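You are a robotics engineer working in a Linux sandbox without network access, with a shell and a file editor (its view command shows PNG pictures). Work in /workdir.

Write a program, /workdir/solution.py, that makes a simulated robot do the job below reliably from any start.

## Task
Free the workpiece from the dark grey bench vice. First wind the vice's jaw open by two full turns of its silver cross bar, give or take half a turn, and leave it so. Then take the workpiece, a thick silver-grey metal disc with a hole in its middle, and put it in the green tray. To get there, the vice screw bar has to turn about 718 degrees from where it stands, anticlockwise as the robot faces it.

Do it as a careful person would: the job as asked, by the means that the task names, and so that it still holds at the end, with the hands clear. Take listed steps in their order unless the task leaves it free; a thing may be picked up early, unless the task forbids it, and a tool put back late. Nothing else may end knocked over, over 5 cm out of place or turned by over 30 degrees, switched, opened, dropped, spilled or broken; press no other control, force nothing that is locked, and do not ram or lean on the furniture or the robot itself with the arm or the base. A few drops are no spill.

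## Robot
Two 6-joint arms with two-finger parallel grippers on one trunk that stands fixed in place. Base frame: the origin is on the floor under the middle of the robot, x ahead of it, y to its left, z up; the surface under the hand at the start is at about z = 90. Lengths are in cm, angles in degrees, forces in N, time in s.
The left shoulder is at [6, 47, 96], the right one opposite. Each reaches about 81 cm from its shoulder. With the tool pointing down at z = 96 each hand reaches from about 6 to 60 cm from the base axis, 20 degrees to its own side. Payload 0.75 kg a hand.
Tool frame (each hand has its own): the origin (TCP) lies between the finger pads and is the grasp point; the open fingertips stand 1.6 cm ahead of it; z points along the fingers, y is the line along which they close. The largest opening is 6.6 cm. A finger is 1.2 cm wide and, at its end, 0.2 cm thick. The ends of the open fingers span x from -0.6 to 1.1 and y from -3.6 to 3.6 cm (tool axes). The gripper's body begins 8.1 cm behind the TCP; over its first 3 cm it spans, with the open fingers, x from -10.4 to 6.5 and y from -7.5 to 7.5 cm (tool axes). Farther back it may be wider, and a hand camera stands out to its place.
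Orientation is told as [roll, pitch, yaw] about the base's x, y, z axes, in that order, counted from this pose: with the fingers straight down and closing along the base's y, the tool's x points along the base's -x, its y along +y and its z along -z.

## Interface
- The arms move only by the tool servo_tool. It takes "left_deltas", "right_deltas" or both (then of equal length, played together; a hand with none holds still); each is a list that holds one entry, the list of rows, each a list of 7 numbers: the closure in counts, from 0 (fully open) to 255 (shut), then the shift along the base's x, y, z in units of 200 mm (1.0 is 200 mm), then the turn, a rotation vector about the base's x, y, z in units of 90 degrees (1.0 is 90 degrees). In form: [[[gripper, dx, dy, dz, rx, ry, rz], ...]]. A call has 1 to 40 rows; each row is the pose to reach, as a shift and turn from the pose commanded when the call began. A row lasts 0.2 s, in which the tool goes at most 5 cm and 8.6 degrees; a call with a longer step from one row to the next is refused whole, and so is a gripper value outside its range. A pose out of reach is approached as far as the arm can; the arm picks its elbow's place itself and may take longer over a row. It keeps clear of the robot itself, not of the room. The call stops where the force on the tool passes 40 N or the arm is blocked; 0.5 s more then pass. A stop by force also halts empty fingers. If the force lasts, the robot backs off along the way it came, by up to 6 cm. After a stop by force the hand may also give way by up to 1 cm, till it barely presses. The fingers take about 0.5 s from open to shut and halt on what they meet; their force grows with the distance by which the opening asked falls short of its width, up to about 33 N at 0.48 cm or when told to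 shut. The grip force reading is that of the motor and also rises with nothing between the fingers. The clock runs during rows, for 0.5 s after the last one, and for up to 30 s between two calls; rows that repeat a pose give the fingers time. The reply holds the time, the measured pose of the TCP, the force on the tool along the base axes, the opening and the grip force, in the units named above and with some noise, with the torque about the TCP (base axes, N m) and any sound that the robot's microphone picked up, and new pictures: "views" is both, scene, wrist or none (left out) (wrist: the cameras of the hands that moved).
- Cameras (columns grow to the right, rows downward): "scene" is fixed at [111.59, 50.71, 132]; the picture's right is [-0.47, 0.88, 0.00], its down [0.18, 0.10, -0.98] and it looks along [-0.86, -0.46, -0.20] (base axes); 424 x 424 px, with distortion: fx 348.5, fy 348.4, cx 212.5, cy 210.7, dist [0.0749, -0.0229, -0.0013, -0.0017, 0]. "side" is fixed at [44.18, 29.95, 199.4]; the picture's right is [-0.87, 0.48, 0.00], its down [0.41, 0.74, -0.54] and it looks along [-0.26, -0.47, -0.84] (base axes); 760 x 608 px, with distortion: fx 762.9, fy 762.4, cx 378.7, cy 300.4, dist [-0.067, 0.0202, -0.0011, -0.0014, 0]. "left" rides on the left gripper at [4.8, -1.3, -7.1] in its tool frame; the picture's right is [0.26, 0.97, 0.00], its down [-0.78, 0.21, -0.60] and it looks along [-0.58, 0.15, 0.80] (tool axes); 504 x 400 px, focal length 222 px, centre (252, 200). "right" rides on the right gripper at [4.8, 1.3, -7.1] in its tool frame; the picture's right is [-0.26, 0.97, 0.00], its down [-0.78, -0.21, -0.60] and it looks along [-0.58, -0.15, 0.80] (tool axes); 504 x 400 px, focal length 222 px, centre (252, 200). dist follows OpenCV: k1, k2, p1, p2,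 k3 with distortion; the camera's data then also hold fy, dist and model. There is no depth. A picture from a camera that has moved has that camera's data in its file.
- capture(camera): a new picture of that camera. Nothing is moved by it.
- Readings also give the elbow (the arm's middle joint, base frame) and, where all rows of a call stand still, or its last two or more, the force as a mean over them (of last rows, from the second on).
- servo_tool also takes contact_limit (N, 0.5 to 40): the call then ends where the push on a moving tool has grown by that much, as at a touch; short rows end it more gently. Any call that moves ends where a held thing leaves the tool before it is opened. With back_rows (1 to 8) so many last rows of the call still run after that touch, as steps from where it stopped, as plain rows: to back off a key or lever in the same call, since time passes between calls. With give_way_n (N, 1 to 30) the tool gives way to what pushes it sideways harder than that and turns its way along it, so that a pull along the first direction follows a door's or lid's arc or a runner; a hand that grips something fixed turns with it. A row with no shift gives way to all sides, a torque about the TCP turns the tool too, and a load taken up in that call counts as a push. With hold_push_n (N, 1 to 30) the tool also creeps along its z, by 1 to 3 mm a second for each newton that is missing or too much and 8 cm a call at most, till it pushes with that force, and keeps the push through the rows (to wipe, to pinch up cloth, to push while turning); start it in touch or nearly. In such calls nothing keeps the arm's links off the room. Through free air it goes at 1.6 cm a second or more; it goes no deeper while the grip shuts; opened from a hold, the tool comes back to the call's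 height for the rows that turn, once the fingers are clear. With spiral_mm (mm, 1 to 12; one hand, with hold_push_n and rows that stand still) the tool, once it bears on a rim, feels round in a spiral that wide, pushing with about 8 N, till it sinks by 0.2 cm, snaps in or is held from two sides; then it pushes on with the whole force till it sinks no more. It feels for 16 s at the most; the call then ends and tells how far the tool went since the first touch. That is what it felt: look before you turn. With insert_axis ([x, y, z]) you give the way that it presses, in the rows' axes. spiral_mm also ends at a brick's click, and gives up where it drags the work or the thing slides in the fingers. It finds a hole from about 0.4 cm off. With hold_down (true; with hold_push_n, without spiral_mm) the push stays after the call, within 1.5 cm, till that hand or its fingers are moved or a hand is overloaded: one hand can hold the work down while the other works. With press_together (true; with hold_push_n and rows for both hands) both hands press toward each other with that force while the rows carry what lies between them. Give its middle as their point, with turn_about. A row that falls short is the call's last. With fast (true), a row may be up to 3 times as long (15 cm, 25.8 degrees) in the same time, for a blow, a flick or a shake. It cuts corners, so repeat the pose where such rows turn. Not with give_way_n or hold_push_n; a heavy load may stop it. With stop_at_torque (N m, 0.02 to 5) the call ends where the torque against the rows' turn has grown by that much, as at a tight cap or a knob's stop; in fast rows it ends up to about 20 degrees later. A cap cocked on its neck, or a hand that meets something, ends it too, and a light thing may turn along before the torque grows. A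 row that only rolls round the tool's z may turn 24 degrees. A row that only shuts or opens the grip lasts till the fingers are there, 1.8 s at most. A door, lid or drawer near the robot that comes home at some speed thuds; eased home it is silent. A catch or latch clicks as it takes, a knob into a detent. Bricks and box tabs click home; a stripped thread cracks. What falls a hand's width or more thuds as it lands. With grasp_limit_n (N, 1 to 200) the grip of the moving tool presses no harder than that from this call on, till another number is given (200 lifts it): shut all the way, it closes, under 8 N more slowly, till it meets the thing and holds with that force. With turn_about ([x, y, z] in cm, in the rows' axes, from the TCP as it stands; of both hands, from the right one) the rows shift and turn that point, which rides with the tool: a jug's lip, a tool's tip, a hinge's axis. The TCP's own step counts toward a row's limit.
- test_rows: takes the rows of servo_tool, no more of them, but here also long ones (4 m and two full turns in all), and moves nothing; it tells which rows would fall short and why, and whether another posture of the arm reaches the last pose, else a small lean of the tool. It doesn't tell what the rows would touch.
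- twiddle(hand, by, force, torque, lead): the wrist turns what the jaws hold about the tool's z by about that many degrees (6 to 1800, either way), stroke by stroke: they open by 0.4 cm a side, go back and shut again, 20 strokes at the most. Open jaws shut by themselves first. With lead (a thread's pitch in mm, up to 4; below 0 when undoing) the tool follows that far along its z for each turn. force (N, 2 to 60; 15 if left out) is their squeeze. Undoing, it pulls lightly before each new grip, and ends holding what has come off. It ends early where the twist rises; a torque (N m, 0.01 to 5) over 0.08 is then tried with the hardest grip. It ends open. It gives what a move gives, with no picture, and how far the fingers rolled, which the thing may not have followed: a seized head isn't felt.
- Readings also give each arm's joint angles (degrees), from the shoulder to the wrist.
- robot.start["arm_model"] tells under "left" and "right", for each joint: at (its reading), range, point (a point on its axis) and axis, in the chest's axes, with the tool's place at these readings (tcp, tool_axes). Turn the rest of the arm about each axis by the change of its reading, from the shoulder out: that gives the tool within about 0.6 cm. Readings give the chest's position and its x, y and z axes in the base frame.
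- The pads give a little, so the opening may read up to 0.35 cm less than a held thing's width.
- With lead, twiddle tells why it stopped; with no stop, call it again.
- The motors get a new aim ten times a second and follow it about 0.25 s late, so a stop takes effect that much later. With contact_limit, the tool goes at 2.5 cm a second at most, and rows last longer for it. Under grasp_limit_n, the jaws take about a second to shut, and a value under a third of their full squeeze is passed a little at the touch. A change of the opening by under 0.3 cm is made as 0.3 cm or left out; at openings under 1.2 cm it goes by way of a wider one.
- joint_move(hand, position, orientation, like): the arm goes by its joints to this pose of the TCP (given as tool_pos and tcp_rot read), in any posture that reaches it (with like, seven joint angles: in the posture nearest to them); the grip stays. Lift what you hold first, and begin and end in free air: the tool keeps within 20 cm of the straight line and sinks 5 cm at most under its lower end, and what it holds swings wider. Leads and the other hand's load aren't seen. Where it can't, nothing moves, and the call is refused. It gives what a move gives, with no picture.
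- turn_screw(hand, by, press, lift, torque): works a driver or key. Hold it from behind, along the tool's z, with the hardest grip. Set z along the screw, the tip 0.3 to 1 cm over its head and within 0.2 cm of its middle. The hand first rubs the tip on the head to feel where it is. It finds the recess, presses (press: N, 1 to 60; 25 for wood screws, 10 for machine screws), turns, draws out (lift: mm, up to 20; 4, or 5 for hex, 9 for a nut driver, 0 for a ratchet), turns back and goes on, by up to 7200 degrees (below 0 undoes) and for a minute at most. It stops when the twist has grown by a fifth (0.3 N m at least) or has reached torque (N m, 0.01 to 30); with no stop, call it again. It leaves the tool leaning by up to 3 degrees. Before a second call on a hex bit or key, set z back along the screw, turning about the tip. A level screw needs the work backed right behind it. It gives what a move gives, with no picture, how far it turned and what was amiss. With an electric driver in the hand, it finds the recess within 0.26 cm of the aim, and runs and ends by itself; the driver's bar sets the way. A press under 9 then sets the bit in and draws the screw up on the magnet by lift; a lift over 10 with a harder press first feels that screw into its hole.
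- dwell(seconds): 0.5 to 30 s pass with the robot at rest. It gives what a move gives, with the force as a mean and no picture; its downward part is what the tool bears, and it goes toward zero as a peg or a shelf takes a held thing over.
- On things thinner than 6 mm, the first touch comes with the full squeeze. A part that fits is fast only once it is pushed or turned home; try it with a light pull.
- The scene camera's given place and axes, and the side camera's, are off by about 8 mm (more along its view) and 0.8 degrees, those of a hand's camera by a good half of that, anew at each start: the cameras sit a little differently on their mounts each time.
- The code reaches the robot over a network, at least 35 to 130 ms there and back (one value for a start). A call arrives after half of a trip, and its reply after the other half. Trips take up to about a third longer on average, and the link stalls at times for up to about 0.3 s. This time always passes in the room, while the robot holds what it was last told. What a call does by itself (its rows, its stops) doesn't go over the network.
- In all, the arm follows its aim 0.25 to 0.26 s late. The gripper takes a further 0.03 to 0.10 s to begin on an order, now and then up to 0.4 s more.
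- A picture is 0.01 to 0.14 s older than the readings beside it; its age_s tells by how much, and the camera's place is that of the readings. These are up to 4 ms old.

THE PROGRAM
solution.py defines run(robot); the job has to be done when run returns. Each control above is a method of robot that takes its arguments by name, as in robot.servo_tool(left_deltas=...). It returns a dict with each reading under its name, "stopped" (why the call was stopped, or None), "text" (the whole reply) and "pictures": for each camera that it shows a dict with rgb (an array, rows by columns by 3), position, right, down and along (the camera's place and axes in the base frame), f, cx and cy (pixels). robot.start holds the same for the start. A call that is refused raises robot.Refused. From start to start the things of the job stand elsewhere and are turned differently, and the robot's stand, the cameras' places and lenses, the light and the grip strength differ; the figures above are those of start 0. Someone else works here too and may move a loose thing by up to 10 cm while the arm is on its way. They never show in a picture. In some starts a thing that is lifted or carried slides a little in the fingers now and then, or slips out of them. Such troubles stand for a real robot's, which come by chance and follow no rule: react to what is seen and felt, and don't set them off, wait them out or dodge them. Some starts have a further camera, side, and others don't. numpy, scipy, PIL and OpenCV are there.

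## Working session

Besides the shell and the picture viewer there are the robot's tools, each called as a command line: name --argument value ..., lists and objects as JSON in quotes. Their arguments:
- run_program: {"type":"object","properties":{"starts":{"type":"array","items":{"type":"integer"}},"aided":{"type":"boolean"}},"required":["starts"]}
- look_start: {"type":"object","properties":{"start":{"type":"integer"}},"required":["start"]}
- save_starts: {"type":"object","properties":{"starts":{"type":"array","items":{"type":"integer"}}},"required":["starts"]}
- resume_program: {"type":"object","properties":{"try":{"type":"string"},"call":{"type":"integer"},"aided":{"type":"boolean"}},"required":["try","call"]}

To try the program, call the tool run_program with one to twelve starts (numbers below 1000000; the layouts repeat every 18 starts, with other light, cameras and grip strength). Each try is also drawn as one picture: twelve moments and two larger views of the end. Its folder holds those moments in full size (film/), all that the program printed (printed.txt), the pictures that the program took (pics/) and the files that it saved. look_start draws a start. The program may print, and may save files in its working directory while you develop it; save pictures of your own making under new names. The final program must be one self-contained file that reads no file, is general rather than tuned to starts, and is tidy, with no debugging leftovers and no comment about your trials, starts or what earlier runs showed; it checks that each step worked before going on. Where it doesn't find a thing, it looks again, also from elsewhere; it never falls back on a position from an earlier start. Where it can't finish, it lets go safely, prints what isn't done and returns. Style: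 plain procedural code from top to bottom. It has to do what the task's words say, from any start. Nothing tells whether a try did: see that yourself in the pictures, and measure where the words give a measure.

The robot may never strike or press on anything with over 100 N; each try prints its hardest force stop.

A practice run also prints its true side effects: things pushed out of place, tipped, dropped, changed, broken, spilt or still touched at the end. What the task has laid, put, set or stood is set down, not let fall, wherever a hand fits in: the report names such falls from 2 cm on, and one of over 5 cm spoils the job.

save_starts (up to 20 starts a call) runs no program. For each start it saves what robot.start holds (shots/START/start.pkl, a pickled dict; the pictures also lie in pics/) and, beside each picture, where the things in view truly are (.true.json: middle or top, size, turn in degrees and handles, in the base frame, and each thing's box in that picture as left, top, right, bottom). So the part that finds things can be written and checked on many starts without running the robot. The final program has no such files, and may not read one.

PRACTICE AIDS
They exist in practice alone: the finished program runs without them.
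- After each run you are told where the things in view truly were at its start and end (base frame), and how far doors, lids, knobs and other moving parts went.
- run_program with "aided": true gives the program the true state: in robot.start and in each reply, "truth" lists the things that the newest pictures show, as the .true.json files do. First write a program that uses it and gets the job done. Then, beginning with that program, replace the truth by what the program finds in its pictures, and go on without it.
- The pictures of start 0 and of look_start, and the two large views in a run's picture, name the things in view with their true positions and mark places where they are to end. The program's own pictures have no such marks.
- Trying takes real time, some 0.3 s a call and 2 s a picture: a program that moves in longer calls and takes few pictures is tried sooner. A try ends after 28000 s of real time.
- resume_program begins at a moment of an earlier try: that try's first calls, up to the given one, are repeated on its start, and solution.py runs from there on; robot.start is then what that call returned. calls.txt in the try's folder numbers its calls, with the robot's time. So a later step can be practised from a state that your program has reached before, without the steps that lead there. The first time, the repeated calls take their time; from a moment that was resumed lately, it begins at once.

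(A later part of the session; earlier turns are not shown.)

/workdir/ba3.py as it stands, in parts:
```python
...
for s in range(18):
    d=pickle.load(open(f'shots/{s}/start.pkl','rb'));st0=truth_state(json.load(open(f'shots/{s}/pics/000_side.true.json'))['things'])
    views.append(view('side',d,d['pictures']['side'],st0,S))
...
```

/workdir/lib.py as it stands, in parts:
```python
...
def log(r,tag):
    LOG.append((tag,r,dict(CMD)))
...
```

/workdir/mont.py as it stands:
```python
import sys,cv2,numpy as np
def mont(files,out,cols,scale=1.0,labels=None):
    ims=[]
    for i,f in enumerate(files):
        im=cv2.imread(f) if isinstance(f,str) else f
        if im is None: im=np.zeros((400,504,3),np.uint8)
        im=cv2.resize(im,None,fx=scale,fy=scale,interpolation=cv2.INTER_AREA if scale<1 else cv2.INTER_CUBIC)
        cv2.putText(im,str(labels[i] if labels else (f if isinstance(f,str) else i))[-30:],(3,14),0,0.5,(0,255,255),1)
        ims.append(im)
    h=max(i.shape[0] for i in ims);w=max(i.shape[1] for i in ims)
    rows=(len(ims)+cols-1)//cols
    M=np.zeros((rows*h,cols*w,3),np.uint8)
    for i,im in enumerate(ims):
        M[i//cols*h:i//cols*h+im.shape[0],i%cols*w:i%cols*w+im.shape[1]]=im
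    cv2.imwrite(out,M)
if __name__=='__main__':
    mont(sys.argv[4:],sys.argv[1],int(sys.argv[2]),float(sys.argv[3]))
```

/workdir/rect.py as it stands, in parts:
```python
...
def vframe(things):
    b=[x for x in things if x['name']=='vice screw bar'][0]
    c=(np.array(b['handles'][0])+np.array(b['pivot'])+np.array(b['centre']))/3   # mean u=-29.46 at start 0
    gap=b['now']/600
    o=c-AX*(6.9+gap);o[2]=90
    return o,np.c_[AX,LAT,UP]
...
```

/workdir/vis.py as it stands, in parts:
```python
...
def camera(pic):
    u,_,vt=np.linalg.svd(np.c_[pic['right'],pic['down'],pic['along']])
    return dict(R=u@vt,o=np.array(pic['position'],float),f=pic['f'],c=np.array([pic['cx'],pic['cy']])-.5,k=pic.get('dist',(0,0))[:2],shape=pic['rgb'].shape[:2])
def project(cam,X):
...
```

View /workdir/v/a.png

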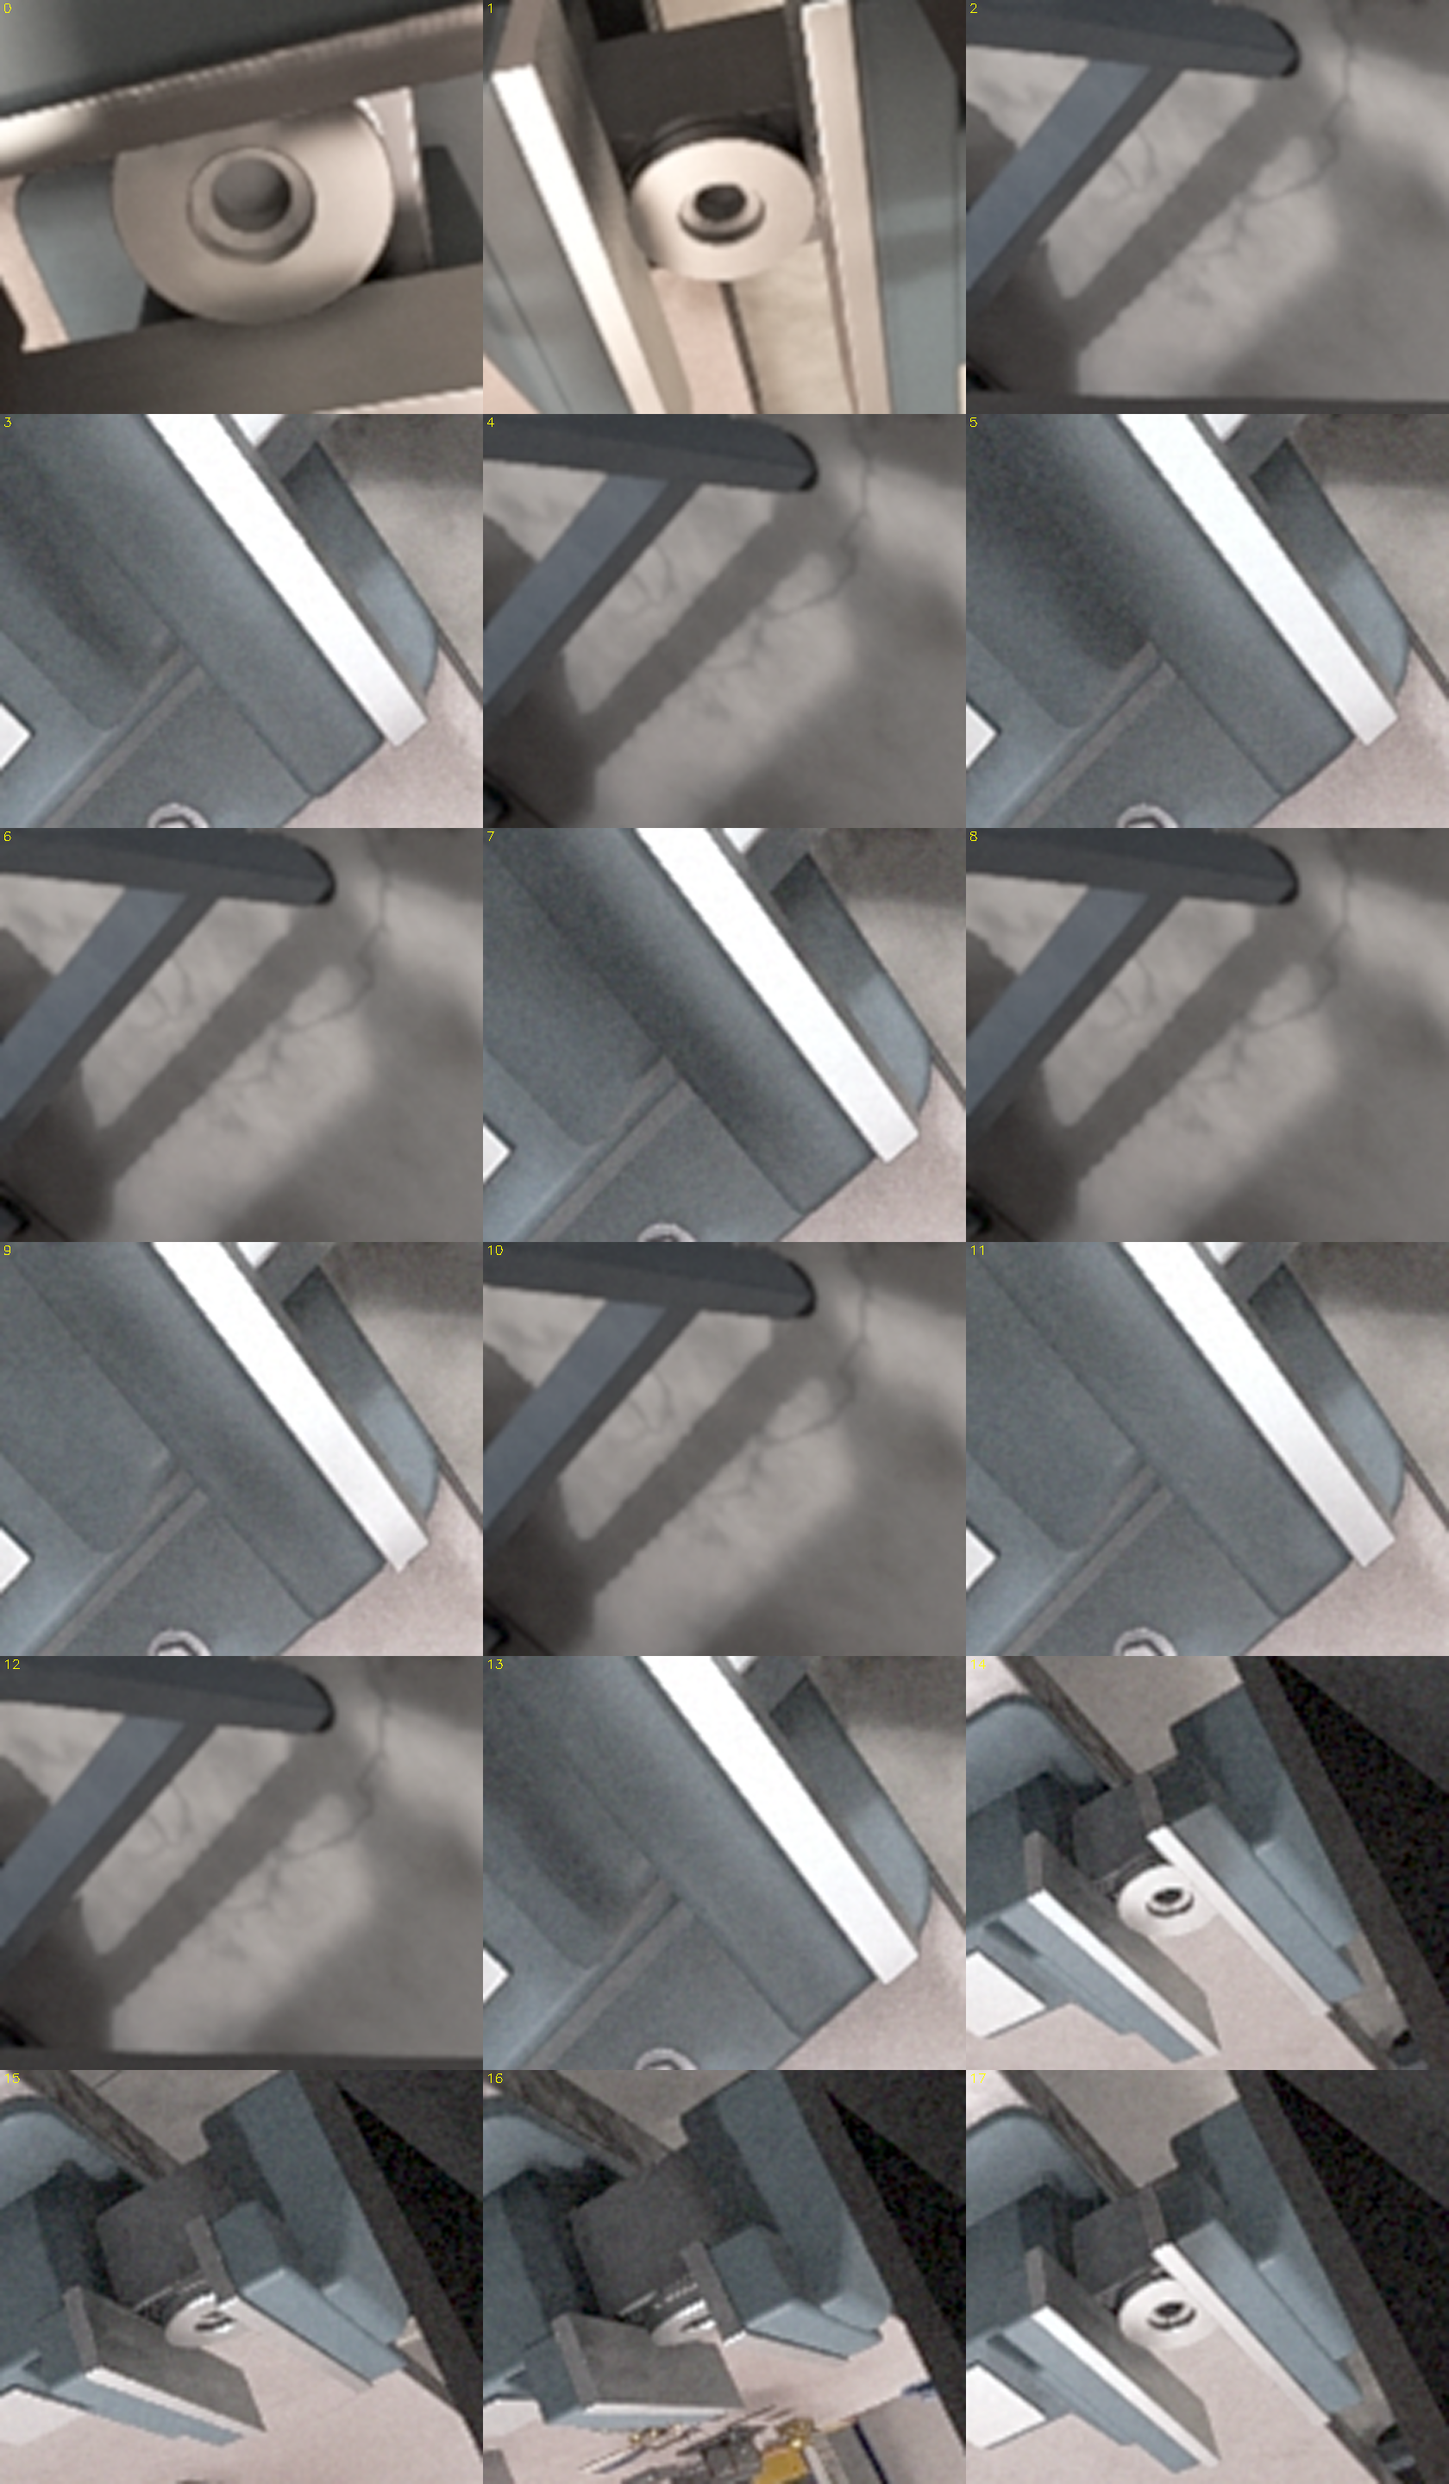

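```bash
mkdir -p /workdir/src && cd /workdir && cat > src/p1.py <<'E'
"""Wind a bench vice open by two turns, take the disc out of it and set it down in the green tray.

The arms' readings are too coarse for this work, so each hand matches a model of the vice to the
edges in its own pictures and corrects its readings by that. Lengths are in cm, angles in radians.
The vice's axes: x along the screw toward the cross bar, y along the jaws, z up; their origin lies
on the bench under the face of the fixed jaw.
"""
import warnings
from types import SimpleNamespace

import cv2
import numpy as np
from scipy import ndimage
from scipy.spatial import ConvexHull
from scipy.spatial.transform import Rotation

DEG = np.pi / 180
UP = np.array([0.0, 0.0, 1.0])
TOOL_DOWN = np.diag([-1.0, 1.0, -1.0])
BENCH_HEIGHT = 90.0
WANTED_TURN = 720 * DEG

FIXED, JAW, BAR = range(3)      # the parts of the vice that move together
SCREW_HEIGHT = 5.8
SCREW_LEAD = 0.6 / (360 * DEG)
BAR_FROM_JAW = 7.56
SLIDE_HEIGHT = 8.7
JAW_HEIGHT = 12.4
DISC_RADIUS, DISC_HEIGHT = 2.25, 1.2
TRAY_LENGTH, TRAY_WIDTH, TRAY_HEIGHT = 14.0, 10.0, 1.6


# ---------------------------------------------------------------- geometry

def rot(vector):
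    return Rotation.from_rotvec(vector).as_matrix()


def rotvec(matrix):
    return Rotation.from_matrix(matrix).as_rotvec()


def unit(vector):
    return vector / (np.linalg.norm(vector, axis=-1, keepdims=True) + 1e-9)


def changed(record, **fields):
    return SimpleNamespace(**{**vars(record), **fields})


def placement(origin, axes=np.eye(3), gap=0.0, bar=0.0):
    """Where a model stands; for the vice also the gap of its jaws and the angle of its bar."""
    return SimpleNamespace(o=np.array(origin, float), R=axes, gap=gap, bar=bar)


def moved(place, step, pivot):
    """The placement after a step: turn about the pivot (3), shift (3), gap, bar."""
    turn = rot(step[:3])
    return placement(pivot + turn @ (place.o - pivot) + step[3:6], turn @ place.R,
                     place.gap + step[6], place.bar + step[7])


def step_between(first, second, pivot):
    turn = second.R @ first.R.T
    return np.r_[rotvec(turn), second.o - pivot - turn @ (first.o - pivot),
                 second.gap - first.gap, second.bar - first.bar]


def freedom(turn, shift, gap=0.0, bar=0.0):
    """How far each number of a step may be expected to go."""
    return np.r_[np.ones(3) * turn, np.ones(3) * shift, gap, bar] + 1e-5


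# ---------------------------------------------------------------- models

def solid(points, part=FIXED, crease=25 * DEG):
    """The convex body around the points, with its faces and edges."""
    points = np.asarray(points, float)
    hull = ConvexHull(points)
    planes, face = np.unique(hull.equations.round(5), axis=0, return_inverse=True)
    face = face.ravel()
    edges = np.array([(corners[k - 1], corners[k - 2], face[i], face[near[k]])
                      for i, (corners, near) in enumerate(zip(hull.simplices, hull.neighbors))
                      for k in range(3) if near[k] > i and face[i] != face[near[k]]])
    sharp = (planes[edges[:, 2], :3] * planes[edges[:, 3], :3]).sum(1) < np.cos(crease)
    return SimpleNamespace(planes=planes, starts=points[edges[:, 0]], ends=points[edges[:, 1]],
                           faces=edges[:, 2:], sharp=sharp, part=part)


def wire(points):
    """A line through the points that hides nothing."""
    count = len(points) - 1
    return SimpleNamespace(planes=np.array([[0.0, 0, 0, 1]]), starts=points[:-1], ends=points[1:],
                           faces=np.zeros((count, 2), int), sharp=np.ones(count, bool), part=FIXED)


def prism(profile, half_width):
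    return [(x, side * half_width, z) for x, z in profile for side in (-1, 1)]


def box(x0, x1, half_width, z0, z1):
    return prism([(x, z) for x in (x0, x1) for z in (z0, z1)], half_width)


def lathe(axis, centre, profile, count=24):
    """Points of a round body; the profile lists (place along the axis, radius)."""
    angles = np.arange(count) * 2 * np.pi / count
    rings = [np.c_[np.full(count, at), r * np.cos(angles), r * np.sin(angles)] for at, r in profile]
    return np.roll(np.vstack(rings), axis, 1) + centre


def vice_model():
    foot = [lathe(2, (x, y, 0), [(0, 1.93), (1.15, 1.93)], 16) for x in (-10.01, -1.15) for y in (-6.53, 6.53)]
    knob = np.array([(-0.89, 0.51), (-0.41, 0.75), (0, 0.85), (0.41, 0.75), (0.72, 0.46), (0.84, 0.14)])
    knobs = [solid(lathe(1, (BAR_FROM_JAW, side * 7.56, SCREW_HEIGHT), knob * (side, 1), 16), BAR, 80 * DEG)
             for side in (-1, 1)]
    return [
        solid(np.vstack(foot)),
        solid(box(-11.48, -1.08, 3.88, 1.15, 8.92)),                                        # body
        solid(box(-10.86, -6.66, 2.76, 8.92, 9.4)),                                         # anvil
        solid(prism([(-5.71, 8.92), (-2.97, 12.11), (-2.46, 12.11), (-2.46, 8.92)], 3.68)),  # neck
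        solid(box(-2.46, -0.71, 6.86, 9.3, 12.18)),                                         # jaws and plates
        solid(box(-0.71, 0, 7.06, 9.2, 12.38)),
        solid(box(0, 0.71, 7.06, 9.2, 12.38), JAW),
        solid(box(0.71, 2.46, 6.86, 9.3, 12.18), JAW),
        solid(box(-9, 0.74, 2.35, 3.51, 8.46), JAW),                                        # slide
        solid(prism([(0.74, 2.98), (0.74, 11.73), (3.49, 11.93), (5.57, 8.54), (5.57, 2.96)], 3.69), JAW),
        solid(lathe(0, (0, 0, SCREW_HEIGHT), [(5.57, 1.51), (8.72, 1.51)]), JAW),           # hub
        solid(lathe(1, (BAR_FROM_JAW, 0, SCREW_HEIGHT), [(-7.56, 0.51), (7.56, 0.51)]), BAR),
    ] + knobs


def finger_model(opening):
    """The outline of both fingertips, in the tool's axes."""
    tip = np.array([(1.23, 1.29, -1.14), (0.66, 0.05, 1.66), (-0.32, 0, 1.54), (-1.25, 0.26, -1.14)])
    return [wire((tip + (0, opening / 2, 0)) * (1, side, 1)) for side in (-1, 1)]


VICE = vice_model()


# ---------------------------------------------------------------- pictures

def make_view(picture, axes=None, origin=None):
    """A picture with its camera, its colour slopes and the mask of the pixels that may be used."""
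    if axes is None:
        u, _, v = np.linalg.svd(np.c_[picture["right"], picture["down"], picture["along"]])
        axes, origin = u @ v, np.array(picture["position"], float)
    image = cv2.GaussianBlur(picture["rgb"].astype(np.float32), (0, 0), 1)
    level = 8 * (cv2.GaussianBlur(image, (0, 0), 4) + 20)
    slopes = [cv2.Sobel(image, -1, k, 1 - k) / level for k in (1, 0)]
    free = np.zeros(image.shape[:2], np.float32)
    free[3:-3, 3:-3] = 1
    return SimpleNamespace(R=axes, o=origin, f=picture["f"], centre=np.array([picture["cx"], picture["cy"]]) - 0.5,
                           dist=picture.get("dist", (0, 0)), image=image, free=free,
                           slopes=[2.5 * s - 1.5 * s.mean(2, keepdims=True) for s in slopes])


def project(view, points):
    local = (points - view.o) @ view.R
    flat = local[..., :2] / np.maximum(local[..., 2:], 0.5)
    r2 = np.minimum((flat * flat).sum(-1, keepdims=True), 1)
    return flat * (1 + view.dist[0] * r2 + view.dist[1] * r2 * r2) * view.f + view.centre


def sample(image, pixels):
    pixels = pixels.astype(np.float32)
    return cv2.remap(image, pixels[..., 0], pixels[..., 1], cv2.INTER_LINEAR)


def mask_out(view, pixels, margin):
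    hull = [cv2.convexHull(np.clip(pixels, -5000, 5000).astype(np.int32))]
    cv2.fillPoly(view.free, hull, 0)
    cv2.polylines(view.free, hull, True, 0, 2 * margin)


def part_frame(part, place):
    axes, origin = place.R, place.o
    if part != FIXED:
        origin = origin + axes[:, 0] * place.gap
    if part == BAR:
        turn = rot([place.bar, 0, 0])
        axes, origin = axes @ turn, origin + axes @ (UP - turn @ UP) * SCREW_HEIGHT
    return axes, origin


def face_planes(body, place):
    axes, origin = part_frame(body.part, place)
    normals = body.planes[:, :3] @ axes.T
    return np.c_[normals, body.planes[:, 3] - normals @ origin]


def in_sight(model, place, view, points):
    """Which points lie in front of the camera with no body of the model in between."""
    rays = points - view.o
    seen = rays @ view.R[:, 2] > 1
    for body in model:
        planes = face_planes(body, place)
        rate = rays @ planes[:, :3].T + 1e-9
        crossing = -(planes[:, :3] @ view.o + planes[:, 3] + 0.01) / rate
        seen &= np.where(rate < 0, crossing, 0).max(1) >= np.where(rate > 0, crossing, 1).min(1)
    return seen


def outline(model, place, view, spacing=4):
    """Points on the model's visible edges, the edges' directions there and their parts."""
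    points, directions, parts = [np.zeros((0, 3))], [np.zeros((0, 3))], []
    for body in model:
        planes = face_planes(body, place)
        front = (planes[:, :3] @ view.o + planes[:, 3] > 0)[body.faces]
        shown = (front[:, 0] != front[:, 1]) | (front[:, 0] & body.sharp)
        if not shown.any():
            continue
        axes, origin = part_frame(body.part, place)
        starts, ends = body.starts[shown] @ axes.T + origin, body.ends[shown] @ axes.T + origin
        lengths = np.minimum(np.linalg.norm(project(view, starts) - project(view, ends), axis=1), 500) / spacing
        total = np.cumsum(lengths)
        marks = np.arange(0.5, total[-1])
        edge = np.searchsorted(total, marks)
        spans = (ends - starts)[edge]
        points.append(ends[edge] - spans * ((total[edge] - marks) / lengths[edge])[:, None])
        directions.append(unit(spans))
        parts += [body.part] * len(marks)
    points, directions, parts = np.vstack(points), np.vstack(directions), np.array(parts, int)
    seen = in_sight(model, place, view, points)
    return points[seen], directions[seen], parts[seen]


def edge_normals(view, points, directions):
    pixels = project(view, points)
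    along = unit(project(view, points + 0.05 * directions) - pixels)
    return pixels, along[:, ::-1] * (-1, 1)


# ---------------------------------------------------------------- matching models to pictures

def edge_peaks(view, pixels, normals, reach):
    """Offset and strength (0 to 1) of the picture's edges along each normal."""
    steps = np.arange(-reach - 1, reach + 2)
    lines = pixels[:, None] + steps[:, None] * normals[:, None]
    along = normals[:, ::-1] * (1, -1)
    sx, sy = (sum(sample(slope, lines + side * along[:, None]) for side in (-1.5, 0, 1.5)) / 3 for slope in view.slopes)
    across, askew = (np.sqrt(((sx * d[:, :1, None] + sy * d[:, 1:, None]) ** 2).mean(2)) for d in (normals, along))
    before, here, after = across[:, :-2], across[:, 1:-1], across[:, 2:]
    is_peak = (here > before) & (here >= after) & (sample(view.free, lines[:, 1:-1]) > 0.99)
    offsets = steps[1:-1] + np.clip((before - after) / (2 * np.minimum(before - 2 * here + after, -1e-9)), -0.5, 0.5)
    return offsets, is_peak * here ** 2 / (here ** 2 + 0.02 ** 2 + 9 * askew[:, 1:-1] ** 2)


def refine(model, place, expected, spread, pivot, view, widths=(4, 2.5, 1.5, 1, 1)):
    """Draw the model's outline onto the nearest edges. The result tells what share of it found one."""
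    for width in widths:
        points, directions, parts = outline(model, place, view)
        pixels, normals = edge_normals(view, points, directions)
        usable = sample(view.free, pixels[:, None])[:, 0] > 0.99 if len(points) else np.zeros(0, bool)
        if usable.sum() < 15:
            return changed(place, match=0.0, bar_match=0.0, merit=-np.inf)
        points, parts, pixels, normals = points[usable], parts[usable], pixels[usable], normals[usable]
        offsets, strengths = edge_peaks(view, pixels, normals, int(3 * width) + 1)
        screw = place.R[:, 0]
        motions = [np.cross(axis, points - pivot) for axis in np.eye(3)] + list(np.eye(3)) + [
            (parts != FIXED)[:, None] * screw,
            (parts == BAR)[:, None] * np.cross(screw, points - place.o - place.R[:, 2] * SCREW_HEIGHT)]
        jacobian = np.stack([((project(view, points + 1e-3 * m) - pixels) * normals).sum(1) * 1e3 for m in motions], 1)
        strayed, step = step_between(expected, place, pivot), np.zeros(8)
        for _ in range(4):
            weights = strengths * np.exp(-0.5 * ((offsets - (jacobian @ step)[:, None]) / width) ** 2)
            total = weights.sum(1)
            weighted = jacobian.T * total / (total + 0.25) / (8 * width ** 2)
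            step = np.linalg.solve(weighted @ jacobian + np.diag(spread ** -2.0),
                                   weighted @ ((weights * offsets).sum(1) / (total + 1e-9)) - strayed / spread ** 2)
        place = moved(place, step, pivot)
    hits = (strengths * np.exp(-0.5 * ((offsets - (jacobian @ step)[:, None]) / 1.3) ** 2)).max(1)
    surprise = (((strayed + step) / spread) ** 2).sum()
    return changed(place, match=hits.mean(), bar_match=hits[parts == BAR].sum() / ((parts == BAR).sum() + 5),
                   merit=(hits - 0.15).sum() - surprise)


def edge_maps(view, blur):
    """For twelve directions: how near each pixel is to an edge of that direction, less the clutter around it."""
    sx, sy = view.slopes
    xx, xy, yy = (sx * sx).mean(2), (sx * sy).mean(2), (sy * sy).mean(2)
    maps = []
    for angle in np.arange(12) * np.pi / 12:
        c, s = np.cos(angle), np.sin(angle)
        across = c * c * xx + 2 * c * s * xy + s * s * yy
        edges = (across / (across + 0.025 ** 2 + 12 * (xx + yy - across)) * view.free).astype(np.float32)
        near = cv2.dilate(cv2.GaussianBlur(edges, (0, 0), 1), np.ones((blur, blur)))
        near = cv2.GaussianBlur(near, (0, 0), blur / 3)
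        maps.append((near - 0.7 * cv2.GaussianBlur(near, (0, 0), 3 * blur + 4)) * view.free)
    return np.pad(np.array(maps), ((0, 0), (1, 1), (1, 1)))


def votes(maps, pixels, normals):
    direction = np.round(np.arctan2(normals[:, 1], normals[:, 0]) / np.pi * 12).astype(int) % 12
    column = np.clip(pixels[..., 0] + 1.5, 0, maps.shape[2] - 1).astype(int)
    row = np.clip(pixels[..., 1] + 1.5, 0, maps.shape[1] - 1).astype(int)
    return maps[direction, row, column].sum(-1)


def likely_places(model, place, view, maps, reach, count):
    """The placements, up to the angle reach off as the camera sees it, whose outlines lie best on edges."""
    points, directions, _ = outline(model, place, view, 7)
    if len(points) < 10:
        return []
    sight = points.mean(0) - view.o
    across = unit(np.cross(sight, view.R[:, 1]))
    marks = np.arange(-reach, reach, 3 / view.f)
    swings = np.array([a * across + b * np.cross(unit(sight), across)
                       for a in marks for b in marks if np.hypot(a, b) <= reach])
    turns, found = rot(swings).transpose(0, 2, 1), []
    for roll in np.array([-6, -3, 0, 3, 6]) * DEG:
        for stretch in (-0.1, -0.05, 0, 0.05, 0.1):
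            turn = rot(unit(sight) * roll)
            rays = (points - view.o) @ turn.T + sight * stretch
            _, normals = edge_normals(view, rays + view.o, directions @ turn.T)
            score = votes(maps, project(view, rays @ turns + view.o), normals) * (1 + stretch)
            found += [(score[k], swings[k], roll, stretch) for k in np.argsort(-score)[:6]]
    places, taken = [], []
    for _, swing, roll, stretch in sorted(found, key=lambda entry: -entry[0]):
        key = np.r_[swing * view.f / 5, roll / 0.09, stretch / 0.09]
        if len(places) < count and all(np.linalg.norm(key - other) > 1 for other in taken):
            taken.append(key)
            rolled = moved(place, np.r_[unit(sight) * roll, sight * stretch, 0, 0], view.o)
            places.append(moved(rolled, np.r_[swing, np.zeros(5)], view.o))
    return places


def locate(model, expected, spread, pivot, view, reach, count=5):
    """The best match of the model near the expected placement."""
    starts = [expected] + likely_places(model, expected, view, edge_maps(view, 3), reach, count)
    return max((refine(model, start, expected, spread, pivot, view) for start in starts), key=lambda fit: fit.merit)


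def camera_mount(picture, position, axes, opening):
    """Axes and place of a hand's camera in the tool's axes, as its picture of the fingertips tells them."""
    view = make_view(picture)
    view.R, view.o = axes.T @ view.R, axes.T @ (view.o - position)
    fit = locate(finger_model(opening), placement(np.zeros(3)), freedom(0.4 * DEG, 0.5), view.o, view, 9 * DEG, 8)
    return SimpleNamespace(R=fit.R.T @ view.R, o=fit.R.T @ (view.o - fit.o), match=fit.match)
E
cat > dev.py <<'E'
import glob,pickle,json,time,sys
exec(''.join(open(f).read() for f in sorted(glob.glob('/workdir/src/p*.py'))))
warnings.filterwarnings('ignore')
from mont import mont
np.set_printoptions(precision=2,suppress=True,linewidth=200)
def rpose(r,h): return np.array(r[h+'_tool_pos'],float),Rotation.from_euler('xyz',r[h+'_tcp_rot'],degrees=True).as_matrix()@TOOL_DOWN
def truth_place(things):
    from rect import vframe
    o,R=vframe(things);b=[x for x in things if x['name']=='vice screw bar'][0]
    return placement(o,R,b['now']/600,np.radians(b['now']-2700))
def draw(view,items,scale=1.5,gamma=.7):
    im=(255*(view.image[...,::-1]/255.)**gamma*(.6+.4*view.free[...,None])).astype(np.uint8);im=cv2.resize(im,None,fx=scale,fy=scale,interpolation=cv2.INTER_CUBIC)
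    for (model,place),col in zip(items,[(0,0,255),(0,255,0),(255,255,0)]):
        P,_,_=outline(model,place,view,3)
        for x,y in (project(view,P)+.5)*scale:
            if 0<=x<im.shape[1]-1 and 0<=y<im.shape[0]-1: im[int(y):int(y)+2,int(x):int(x)+2]=col
    return im
E
cat > t7.py <<'E'
from dev import *
for s in(2,5,9,13):
    L=pickle.load(open(f'runs/006_start{s}/log.pkl','rb'))
    for h in('left','right'):
        t0=time.time();out=[]
        for t,r,c in L:
            if h in r['pictures'] and r[h+'_grip_width']>1:
                m=camera_mount(r['pictures'][h],*rpose(r,h),r[h+'_grip_width']);out.append(np.r_[m.o,m.match,r[h+'_grip_width']])
        print(s,h,(time.time()-t0)/len(out));print(np.array(out).T)
E
python3 t7.py
```

```text
2 left 0.23979270458221436
[[ 3.7   3.7   3.7   3.71  3.78  3.7 ]
 [-0.92 -0.93 -0.92 -0.92 -0.94 -0.93]
 [-6.33 -6.33 -6.36 -6.4  -6.61 -6.34]
 [ 0.92  0.92  0.93  0.92  0.87  0.91]
 [ 6.59  6.59  4.8   3.    1.4   6.59]]
2 right 0.22333431243896484
[[ 4.53  4.53  4.53  4.53  4.67  4.54  4.55  4.54  4.54  4.54]
 [ 1.71  1.71  1.71  1.7   1.79  1.71  1.71  1.71  1.7   1.71]
 [-6.82 -6.8  -6.82 -6.81 -7.14 -6.81 -6.86 -6.84 -6.84 -6.85]
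 [ 0.79  0.94  0.93  0.94  0.83  0.95  0.72  0.78  0.79  0.72]
 [ 6.59  6.59  4.8   3.    1.4   6.57  6.57  6.57  6.57  6.57]]
5 left 0.20244014263153076
[[ 5.32  5.33  5.33  5.29  5.17  5.33]
 [-0.87 -0.87 -0.87 -0.86 -0.81 -0.87]
 [-7.59 -7.58 -7.59 -7.53 -7.28 -7.58]
 [ 0.92  0.92  0.93  0.92  0.89  0.92]
 [ 6.59  6.59  4.81  3.    1.41  6.59]]
5 right 0.19966201782226561
[[ 4.5   4.5   4.51  4.51  4.54  4.5   4.51  4.51  4.5   4.51]
 [ 1.15  1.16  1.16  1.14  1.15  1.17  1.16  1.16  1.15  1.16]
 [-6.69 -6.68 -6.71 -6.68 -6.76 -6.67 -6.72 -6.69 -6.69 -6.72]
 [ 0.83  0.93  0.92  0.91  0.9   0.92  0.74  0.84  0.84  0.73]
 [ 6.59  6.59  4.81  3.    1.41  6.55  6.55  6.55  6.55  6.55]]
9 left 0.20350070794423422
[[ 4.97  4.97  4.96  4.92  4.84  4.96]
 [-1.4  -1.4  -1.4  -1.38 -1.35 -1.4 ]
 [-7.46 -7.46 -7.47 -7.39 -7.23 -7.43]
 [ 0.93  0.93  0.93  0.93  0.92  0.93]
 [ 6.61  6.61  4.81  2.99  1.39  6.58]]
9 right 0.18765826225280763
[[ 5.35  5.34  5.33  5.31  5.24  5.34  5.36  5.35  5.34  5.35]
 [ 1.22  1.22  1.21  1.19  1.18  1.22  1.21  1.2   1.21  1.22]
 [-7.   -6.95 -6.96 -6.9  -6.8  -6.95 -6.99 -6.98 -6.98 -6.97]
 [ 0.74  0.95  0.93  0.93  0.93  0.95  0.76  0.75  0.78  0.77]
 [ 6.61  6.61  4.81  2.99  1.39  6.61  6.61  6.61  6.61  6.61]]
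13 left 0.19311288992563883
[[ 4.74  4.74  4.72  4.69  4.62  4.75]
 [-1.59 -1.58 -1.57 -1.55 -1.52 -1.58]
 [-7.34 -7.34 -7.31 -7.22 -7.06 -7.34]
 [ 0.91  0.91  0.91  0.83  0.91  0.9 ]
 [ 6.6   6.6   4.79  2.99  1.39  6.6 ]]
13 right 0.18902833461761476
[[ 4.82  4.82  4.8   4.78  4.74  4.82  4.83  4.84  4.84  4.84]
 [ 1.4   1.41  1.4   1.38  1.37  1.42  1.41  1.42  1.42  1.41]
 [-6.46 -6.44 -6.4  -6.36 -6.31 -6.44 -6.5  -6.5  -6.49 -6.49]
 [ 0.89  0.93  0.92  0.92  0.88  0.93  0.68  0.74  0.73  0.71]
 [ 6.6   6.6   4.79  2.99  1.39  6.6   6.6   6.6   6.6   6.6 ]]
```

```bash
cd /workdir && cat > t8.py <<'E'
from dev import *
out=[]
for f in sorted(glob.glob('shots/*/start.pkl')):
    r=pickle.load(open(f,'rb'));row=[]
    for h in('left','right'):
        m=camera_mount(r['pictures'][h],*rpose(r,h),r[h+'_grip_width']);row+=[*m.o,m.match]
    print(f.split('/')[1],np.array(row),r['pictures']['scene']['position'],r['pictures']['side']['position'],r['pictures']['left']['f'],'dist' in r['pictures']['left'],r['chest position'])
E
python3 t8.py; python3 mont.py v/a.png 6 0.7 $(for i in $(seq 0 17); do echo shots/$i/pics/000_scene.png; done)
```

```text
0 [ 4.59 -1.34 -7.16  0.93  5.06  1.1  -7.3   0.81] [111.59  50.71 132.  ] [ 44.18  29.95 199.4 ] 222.4 False [-0.0, 0.02, 96.0]
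1 [ 4.55 -1.38 -7.1   0.91  4.1   0.95 -6.96  0.67] [ 85.9   72.16 128.63] [ 36.94  12.05 201.12] 222.4 False [-0.01, 0.01, 96.0]
10 [ 4.46 -1.62 -6.62  0.93  4.4   1.35 -6.76  0.61] [112.08  45.81 133.21] [ 64.72   6.93 196.72] 222.4 False [-0.0, -0.0, 96.0]
1000 [ 4.96 -1.21 -7.06  0.88  3.98  1.17 -7.18  0.63] [118.71  23.82 143.06] [ 27.94 -10.66 200.03] 222.4 False [-0.01, 0.0, 96.0]
1001 [ 4.49 -1.62 -6.92  0.92  4.65  1.78 -7.25  0.79] [118.39  28.64 141.53] [ 62.9   19.26 196.8 ] 222.4 False [-0.01, 0.01, 96.01]
1002 [ 3.73 -0.94 -6.5   0.92  4.78  1.5  -6.75  0.89] [116.24  40.84 124.27] [ 15.53   3.8  201.93] 222.4 False [-0.0, -0.02, 96.0]
11 [ 3.79 -1.2  -6.31  0.94  4.38  1.41 -7.29  0.79] [110.38  54.53 132.35] [ 63.48  19.9  197.84] 222.4 False [0.01, 0.0, 96.01]
12 [ 4.26 -1.43 -7.3   0.91  4.95  1.95 -7.4   0.81] [110.1   49.5  135.13] [ 67.73 -13.02 196.2 ] 222.4 False [0.01, 0.0, 96.0]
13 [ 4.74 -1.59 -7.34  0.91  4.82  1.4  -6.46  0.89] [104.69  49.42 132.77] [ -1.98   5.52 192.97] 222.4 False [0.0, 0.0, 95.98]
14 [ 4.19 -1.64 -6.7   0.92  4.65  0.75 -6.24  0.71] [ 82.96  69.85 139.39] [ 19.64 -13.81 198.9 ] 222.4 False [-0.0, -0.0, 96.0]
15 [ 4.25 -0.79 -6.87  0.91  4.35  0.94 -6.93  0.71] [ 97.95  64.01 128.91] [ 52.51  10.26 200.47] 222.4 False [0.01, 0.01, 96.02]
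16 [ 5.02 -1.36 -6.76  0.91  3.84  1.35 -6.17  0.57] [ 97.65  64.68 127.68] [  1.78  17.89 195.47] 222.4 False [-0.0, -0.0, 96.0]
17 [ 4.99 -1.24 -7.39  0.94  4.35  1.03 -6.81  0.87] [108.1   55.63 128.16] [  8.92   0.86 200.75] 222.4 False [-0.01, 0.01, 96.01]
18 [ 4.27 -1.34 -7.16  0.82  4.7   1.25 -7.49  0.82] [122.67  25.03 138.87] [ 68.57   2.97 199.41] 222.4 False [-0.0, -0.01, 96.0]
19 [ 4.99 -1.12 -6.42  0.79  4.19  1.32 -6.91  0.83] [109.77  41.65 140.69] [ 55.2   2.3 198.4] 222.4 False [0.01, 0.01, 96.0]
2 [ 3.7  -0.92 -6.33  0.92  4.53  1.71 -6.82  0.79] [109.65  53.53 127.88] [ 52.86  21.26 196.99] 222.4 False [-0.0, -0.03, 96.0]
20 [ 4.53 -1.53 -7.05  0.92  4.6   1.38 -6.71  0.82] [ 87.53  72.06 137.4 ] [ 41.38  18.24 198.56] 222.4 False [0.01, 0.01, 96.0]
21 [ 4.39 -1.37 -7.39  0.93  4.16  1.02 -6.36  0.76] [101.94  55.67 127.02] [ 23.67   7.75 200.21] 222.4 False [0.01, -0.0, 95.99]
22 [ 4.79 -0.93 -7.36  0.94  4.71  1.73 -7.14  0.82] [117.26  36.8  131.32] [ 71.85  -8.19 194.23] 222.4 False [0.0, 0.01, 96.0]
23 [ 4.76 -1.05 -7.03  0.94  4.72  1.24 -7.24  0.75] [103.94  58.15 134.03] [ 12.75   0.61 196.93] 222.4 False [0.0, -0.01, 96.01]
24 [ 4.51 -1.21 -6.99  0.92  5.28  1.47 -7.28  0.83] [116.49  32.88 140.83] [ 38.18  -5.23 203.66] 222.4 False [0.0, 0.01, 96.0]
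25 [ 4.22 -0.95 -7.03  0.93  5.13  1.02 -7.42  0.79] [107.97  49.64 140.67] [ 73.67  -2.63 230.87] 222.4 False [-0.01, -0.01, 96.02]
26 [ 5.09 -1.39 -7.28  0.73  5.11  1.03 -6.54  0.83] [ 82.85  77.75 131.48] [ 53.9   15.95 198.84] 222.4 False [-0.01, -0.01, 96.0]
27 [ 4.94 -1.32 -7.69  0.93  4.01  1.01 -6.65  0.64] [ 83.69  76.77 135.99] [ 42.23 -20.36 198.97] 222.4 False [-0.0, 0.01, 96.01]
3 [ 5.37 -1.03 -7.47  0.89  4.85  1.09 -7.7   0.75] [119.67  84.62 149.08] [ -3.    18.03 193.66] 222.4 False [0.0, 0.02, 95.99]
4 [ 5.4  -1.3  -7.48  0.91  4.93  1.05 -7.56  0.65] [ 76.69  81.79 130.1 ] [ 58.16 -14.07 197.91] 222.4 False [0.01, -0.02, 96.01]
5 [ 5.32 -0.87 -7.59  0.92  4.5   1.15 -6.69  0.83] [171.92  94.63 136.9 ] [ 67.04  -9.91 193.74] 222.4 False [0.0, -0.0, 95.98]
50003 [ 5.09 -1.7  -6.98  0.93  5.03  0.64 -7.03  0.88] [101.08  64.92 125.66] [ 64.79   8.01 198.4 ] 222.4 False [0.0, 0.01, 96.0]
50004 [ 5.28 -0.94 -7.95  0.91  5.18  1.2  -7.08  0.85] [155.7   33.1  147.48] [ 63.9   -5.62 200.91] 222.4 False [-0.01, 0.0, 96.0]
50005 [ 4.76 -0.88 -7.4   0.92  4.13  1.24 -6.5   0.73] [ 82.46  70.42 147.15] [ -1.7   -2.64 196.07] 222.4 False [0.0, -0.01, 96.01]
6 [ 5.31 -1.28 -7.5   0.93  5.07  1.28 -7.55  0.82] [107.15  53.82 130.7 ] [ 59.72   0.86 199.57] 222.4 False [-0.01, -0.0, 95.99]
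7 [ 4.81 -1.44 -7.11  0.91  5.36  1.68 -7.44  0.79] [ 97.85  56.69 143.48] [ 61.16  -4.37 196.59] 222.4 False [0.01, 0.02, 96.01]
777777 [ 5.15 -1.35 -7.21  0.92  5.07  1.58 -7.07  0.68] [101.49  59.71 132.36] [ 72.28   3.93 194.53] 222.4 False [-0.0, 0.01, 95.98]
777778 [ 4.72 -1.41 -6.95  0.93  4.03  1.04 -6.86  0.57] [ 87.79  68.52 141.24] [ 44.45  -4.65 202.62] 222.4 False [0.03, -0.0, 96.0]
8 [ 5.49 -1.71 -7.47  0.88  4.91  1.5  -7.46  0.72] [117.34  27.01 126.61] [ 19.98 -19.99 197.86] 222.4 False [0.03, -0.01, 96.0]
9 [ 4.97 -1.4  -7.46  0.93  5.35  1.22 -7.    0.74] [ 91.39  69.29 136.23] [ 61.28  27.86 194.07] 222.4 False [0.0, -0.0, 95.99]
999990 [ 4.96 -1.13 -7.51  0.92  4.46  0.6  -6.71  0.88] [117.31  43.51 131.25] [ 74.14 -32.23 230.42] 222.4 False [-0.01, -0.01, 96.01]
999991 [ 4.72 -1.13 -7.07  0.88  5.06  1.25 -7.03  0.73] [112.03  34.31 137.28] [ 63.26  13.36 194.45] 222.4 False [-0.01, 0.01, 96.0]
```

View /workdir/v/a.png

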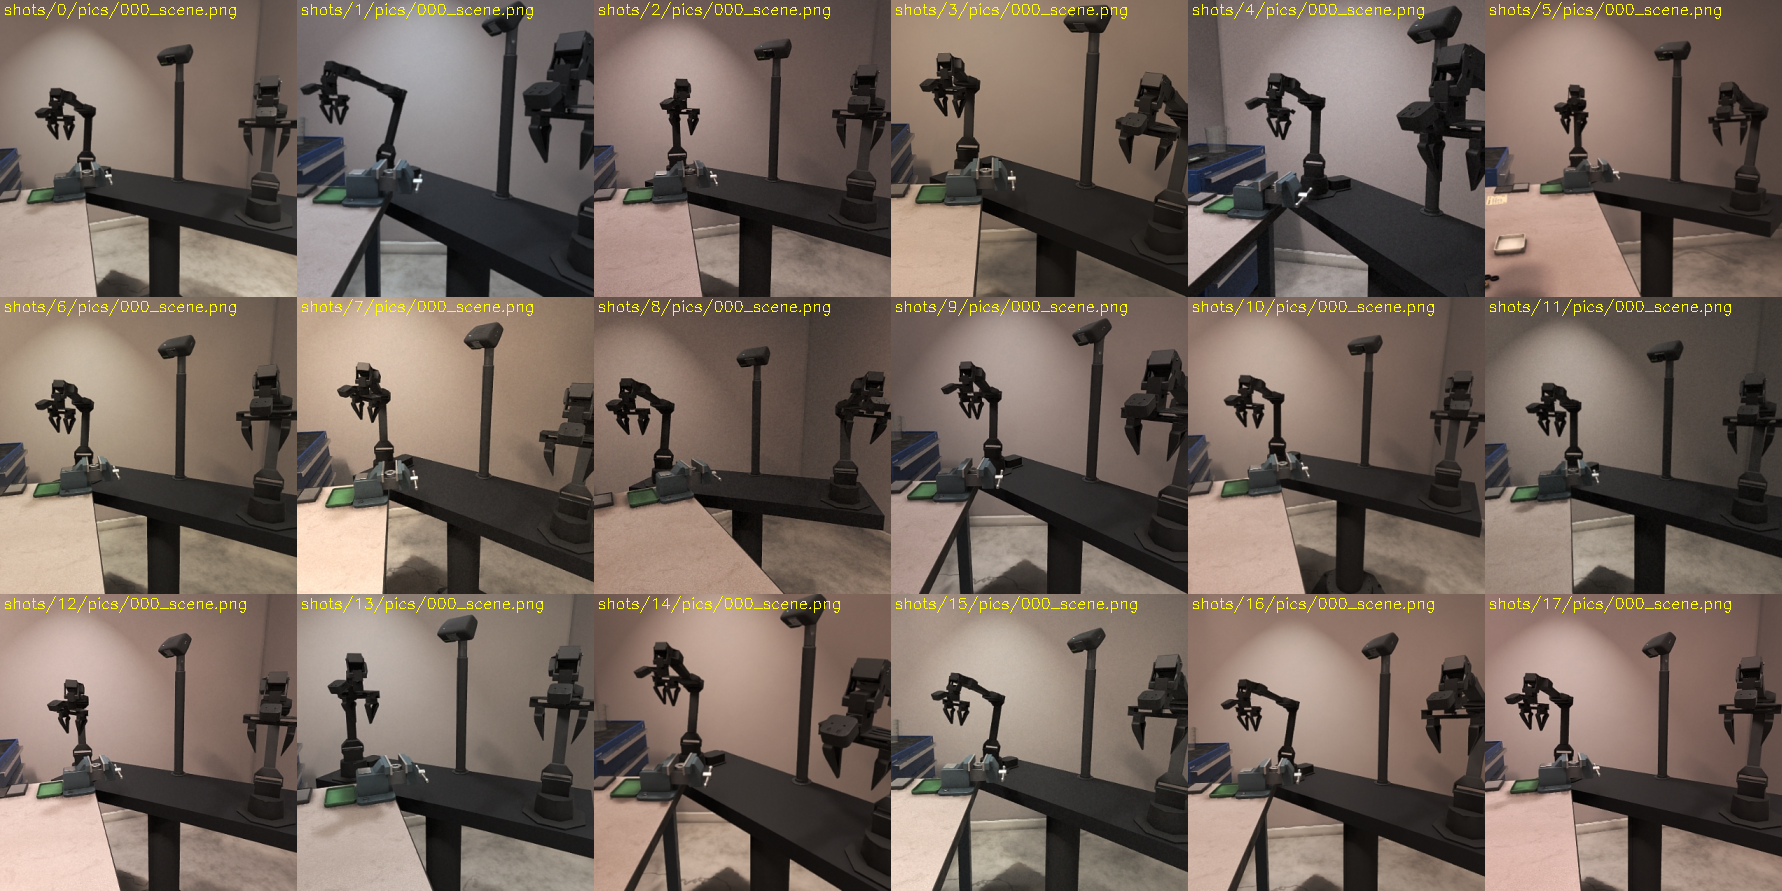

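```bash
cd /workdir && cat > src/p2.py <<'E'


def hand_view(picture, position, axes, mount, opening):
    """The view of a hand's camera with the tool at this pose; the fingers are masked out."""
    view = make_view(picture, axes @ mount.R, position + axes @ mount.o)
    for finger in finger_model(opening):
        outer, tip_a, tip_b, inner = project(view, position + np.vstack([finger.starts, finger.ends[-1]]) @ axes.T)
        mask_out(view, np.array([tip_a, tip_b, tip_a + 800 * unit(outer - tip_a), tip_b + 800 * unit(inner - tip_b)]), 5)
    return view


SEARCH_STEP = 1.5
SEARCH_GRID = np.stack(np.meshgrid(np.arange(8, 68, SEARCH_STEP), np.arange(-52, 53, SEARCH_STEP),
                                   [BENCH_HEIGHT], indexing="ij"), -1)[:, :, 0]
SEARCH_YAWS = np.arange(0, 360, 10) * DEG


def vice_votes(view):
    """How well the vice would fit the view at each heading and place of the search grid, in standard scores."""
    score = np.zeros((len(SEARCH_YAWS),) + SEARCH_GRID.shape[:2])
    maps = {}
    for i, j in np.ndindex(*(np.array(score.shape[1:]) // 10)):
        patch = np.s_[10 * i:10 * i + 10, 10 * j:10 * j + 10]
        origins = SEARCH_GRID[patch].reshape(-1, 1, 3)
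        middle = origins.mean((0, 1))
        if not sample(view.free, project(view, origins + UP * SLIDE_HEIGHT)).any():
            continue
        scale = view.f / np.linalg.norm(middle + UP * SLIDE_HEIGHT - view.o)
        blur = int(np.clip(scale * SEARCH_STEP / 2, 1, 4)) * 2 + 1
        if blur not in maps:
            maps[blur] = edge_maps(view, blur)
        for k, yaw in enumerate(SEARCH_YAWS):
            points, directions, _ = outline(VICE, placement(middle, rot(UP * yaw), 2 * DISC_RADIUS), view, 1.2 * scale)
            _, normals = edge_normals(view, points, directions)
            total = votes(maps[blur], project(view, points - middle + origins), normals)
            score[k][patch] = total.reshape(10, 10) / np.sqrt(len(points) + 1)
    return score
E
cat > t9.py <<'E'
from dev import *
def rep(v,tp):
    k,i,j=np.unravel_index(v.argmax(),v.shape);yaw=np.arctan2(tp.R[1,0],tp.R[0,0])
    d=np.linalg.norm(SEARCH_GRID-tp.o,axis=2);dy=np.abs((SEARCH_YAWS-yaw+np.pi)%(2*np.pi)-np.pi)
    near=(d[None]<7)&(dy[:,None,None]<25*DEG)
    return f'{d[i,j]:5.1f} {dy[k]/DEG:4.0f} T{v[near].max():5.2f} F{v[~near].max():5.2f} |'
V={}
for s in eval(sys.argv[1]):
    r=pickle.load(open(f'shots/{s}/start.pkl','rb'));tp=truth_place(json.load(open(f'shots/{s}/pics/000_side.true.json'))['things']);t0=time.time()
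    vs=[make_view(r['pictures'][c]) for c in('scene','side')]
    h='right';m=camera_mount(r['pictures'][h],*rpose(r,h),r[h+'_grip_width']);vs.append(hand_view(r['pictures'][h],*rpose(r,h),m,r[h+'_grip_width']))
    v=[vice_votes(x) for x in vs];V[s]=v
    print(s,*[rep(x,tp) for x in v],round(time.time()-t0,1),flush=True)
E
OMP_NUM_THREADS=1 python3 t9.py "range(0,6)" & OMP_NUM_THREADS=1 python3 t9.py "range(6,12)"; wait
```

```text
0   7.3    5 T 4.99 F 5.11 |   1.0    5 T 6.61 F 4.32 |   1.0    5 T 4.45 F 3.59 | 13.5
6   1.9    5 T 5.16 F 4.77 |   0.3    5 T 6.91 F 4.67 |  42.7   15 T 3.06 F 4.17 | 14.5
1   6.5    5 T 5.97 F 5.85 |   0.2    5 T 6.74 F 4.43 |  32.6   95 T 1.66 F 4.14 | 12.2
7   6.5    5 T 5.05 F 4.19 |   1.2    5 T 7.47 F 4.54 |   2.3    5 T 5.78 F 4.96 | 15.1
2   1.0    5 T 5.44 F 4.83 |   1.7    5 T 6.28 F 4.24 |   1.4    5 T 5.49 F 4.26 | 14.4
8   4.5    5 T 5.46 F 4.79 |   1.0    5 T 7.17 F 4.94 |   1.3    5 T 4.43 F 4.25 | 13.1
3   4.6    5 T 5.30 F 5.11 |   0.2    5 T 6.95 F 5.19 |   3.2    5 T 5.07 F 4.58 | 14.7
9   1.6    5 T 5.92 F 4.44 |   1.6    5 T 6.49 F 4.05 |   0.8    5 T 6.83 F 4.43 | 14.6
4   5.4    5 T 6.03 F 5.33 |   0.7    5 T 6.78 F 4.35 |   2.2    5 T 5.29 F 4.48 | 14.3
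10   3.2    5 T 5.61 F 4.36 |   0.8    5 T 7.39 F 4.32 |  38.8  175 T 3.27 F 4.53 | 13.7
5   2.9    5 T 5.18 F 4.85 |   0.5    5 T 6.79 F 4.48 |  34.4  175 T 3.79 F 4.60 | 15.0
11   4.4    5 T 5.16 F 4.62 |   0.5    5 T 6.14 F 4.67 |   0.5    5 T 4.64 F 4.08 | 14.5
```

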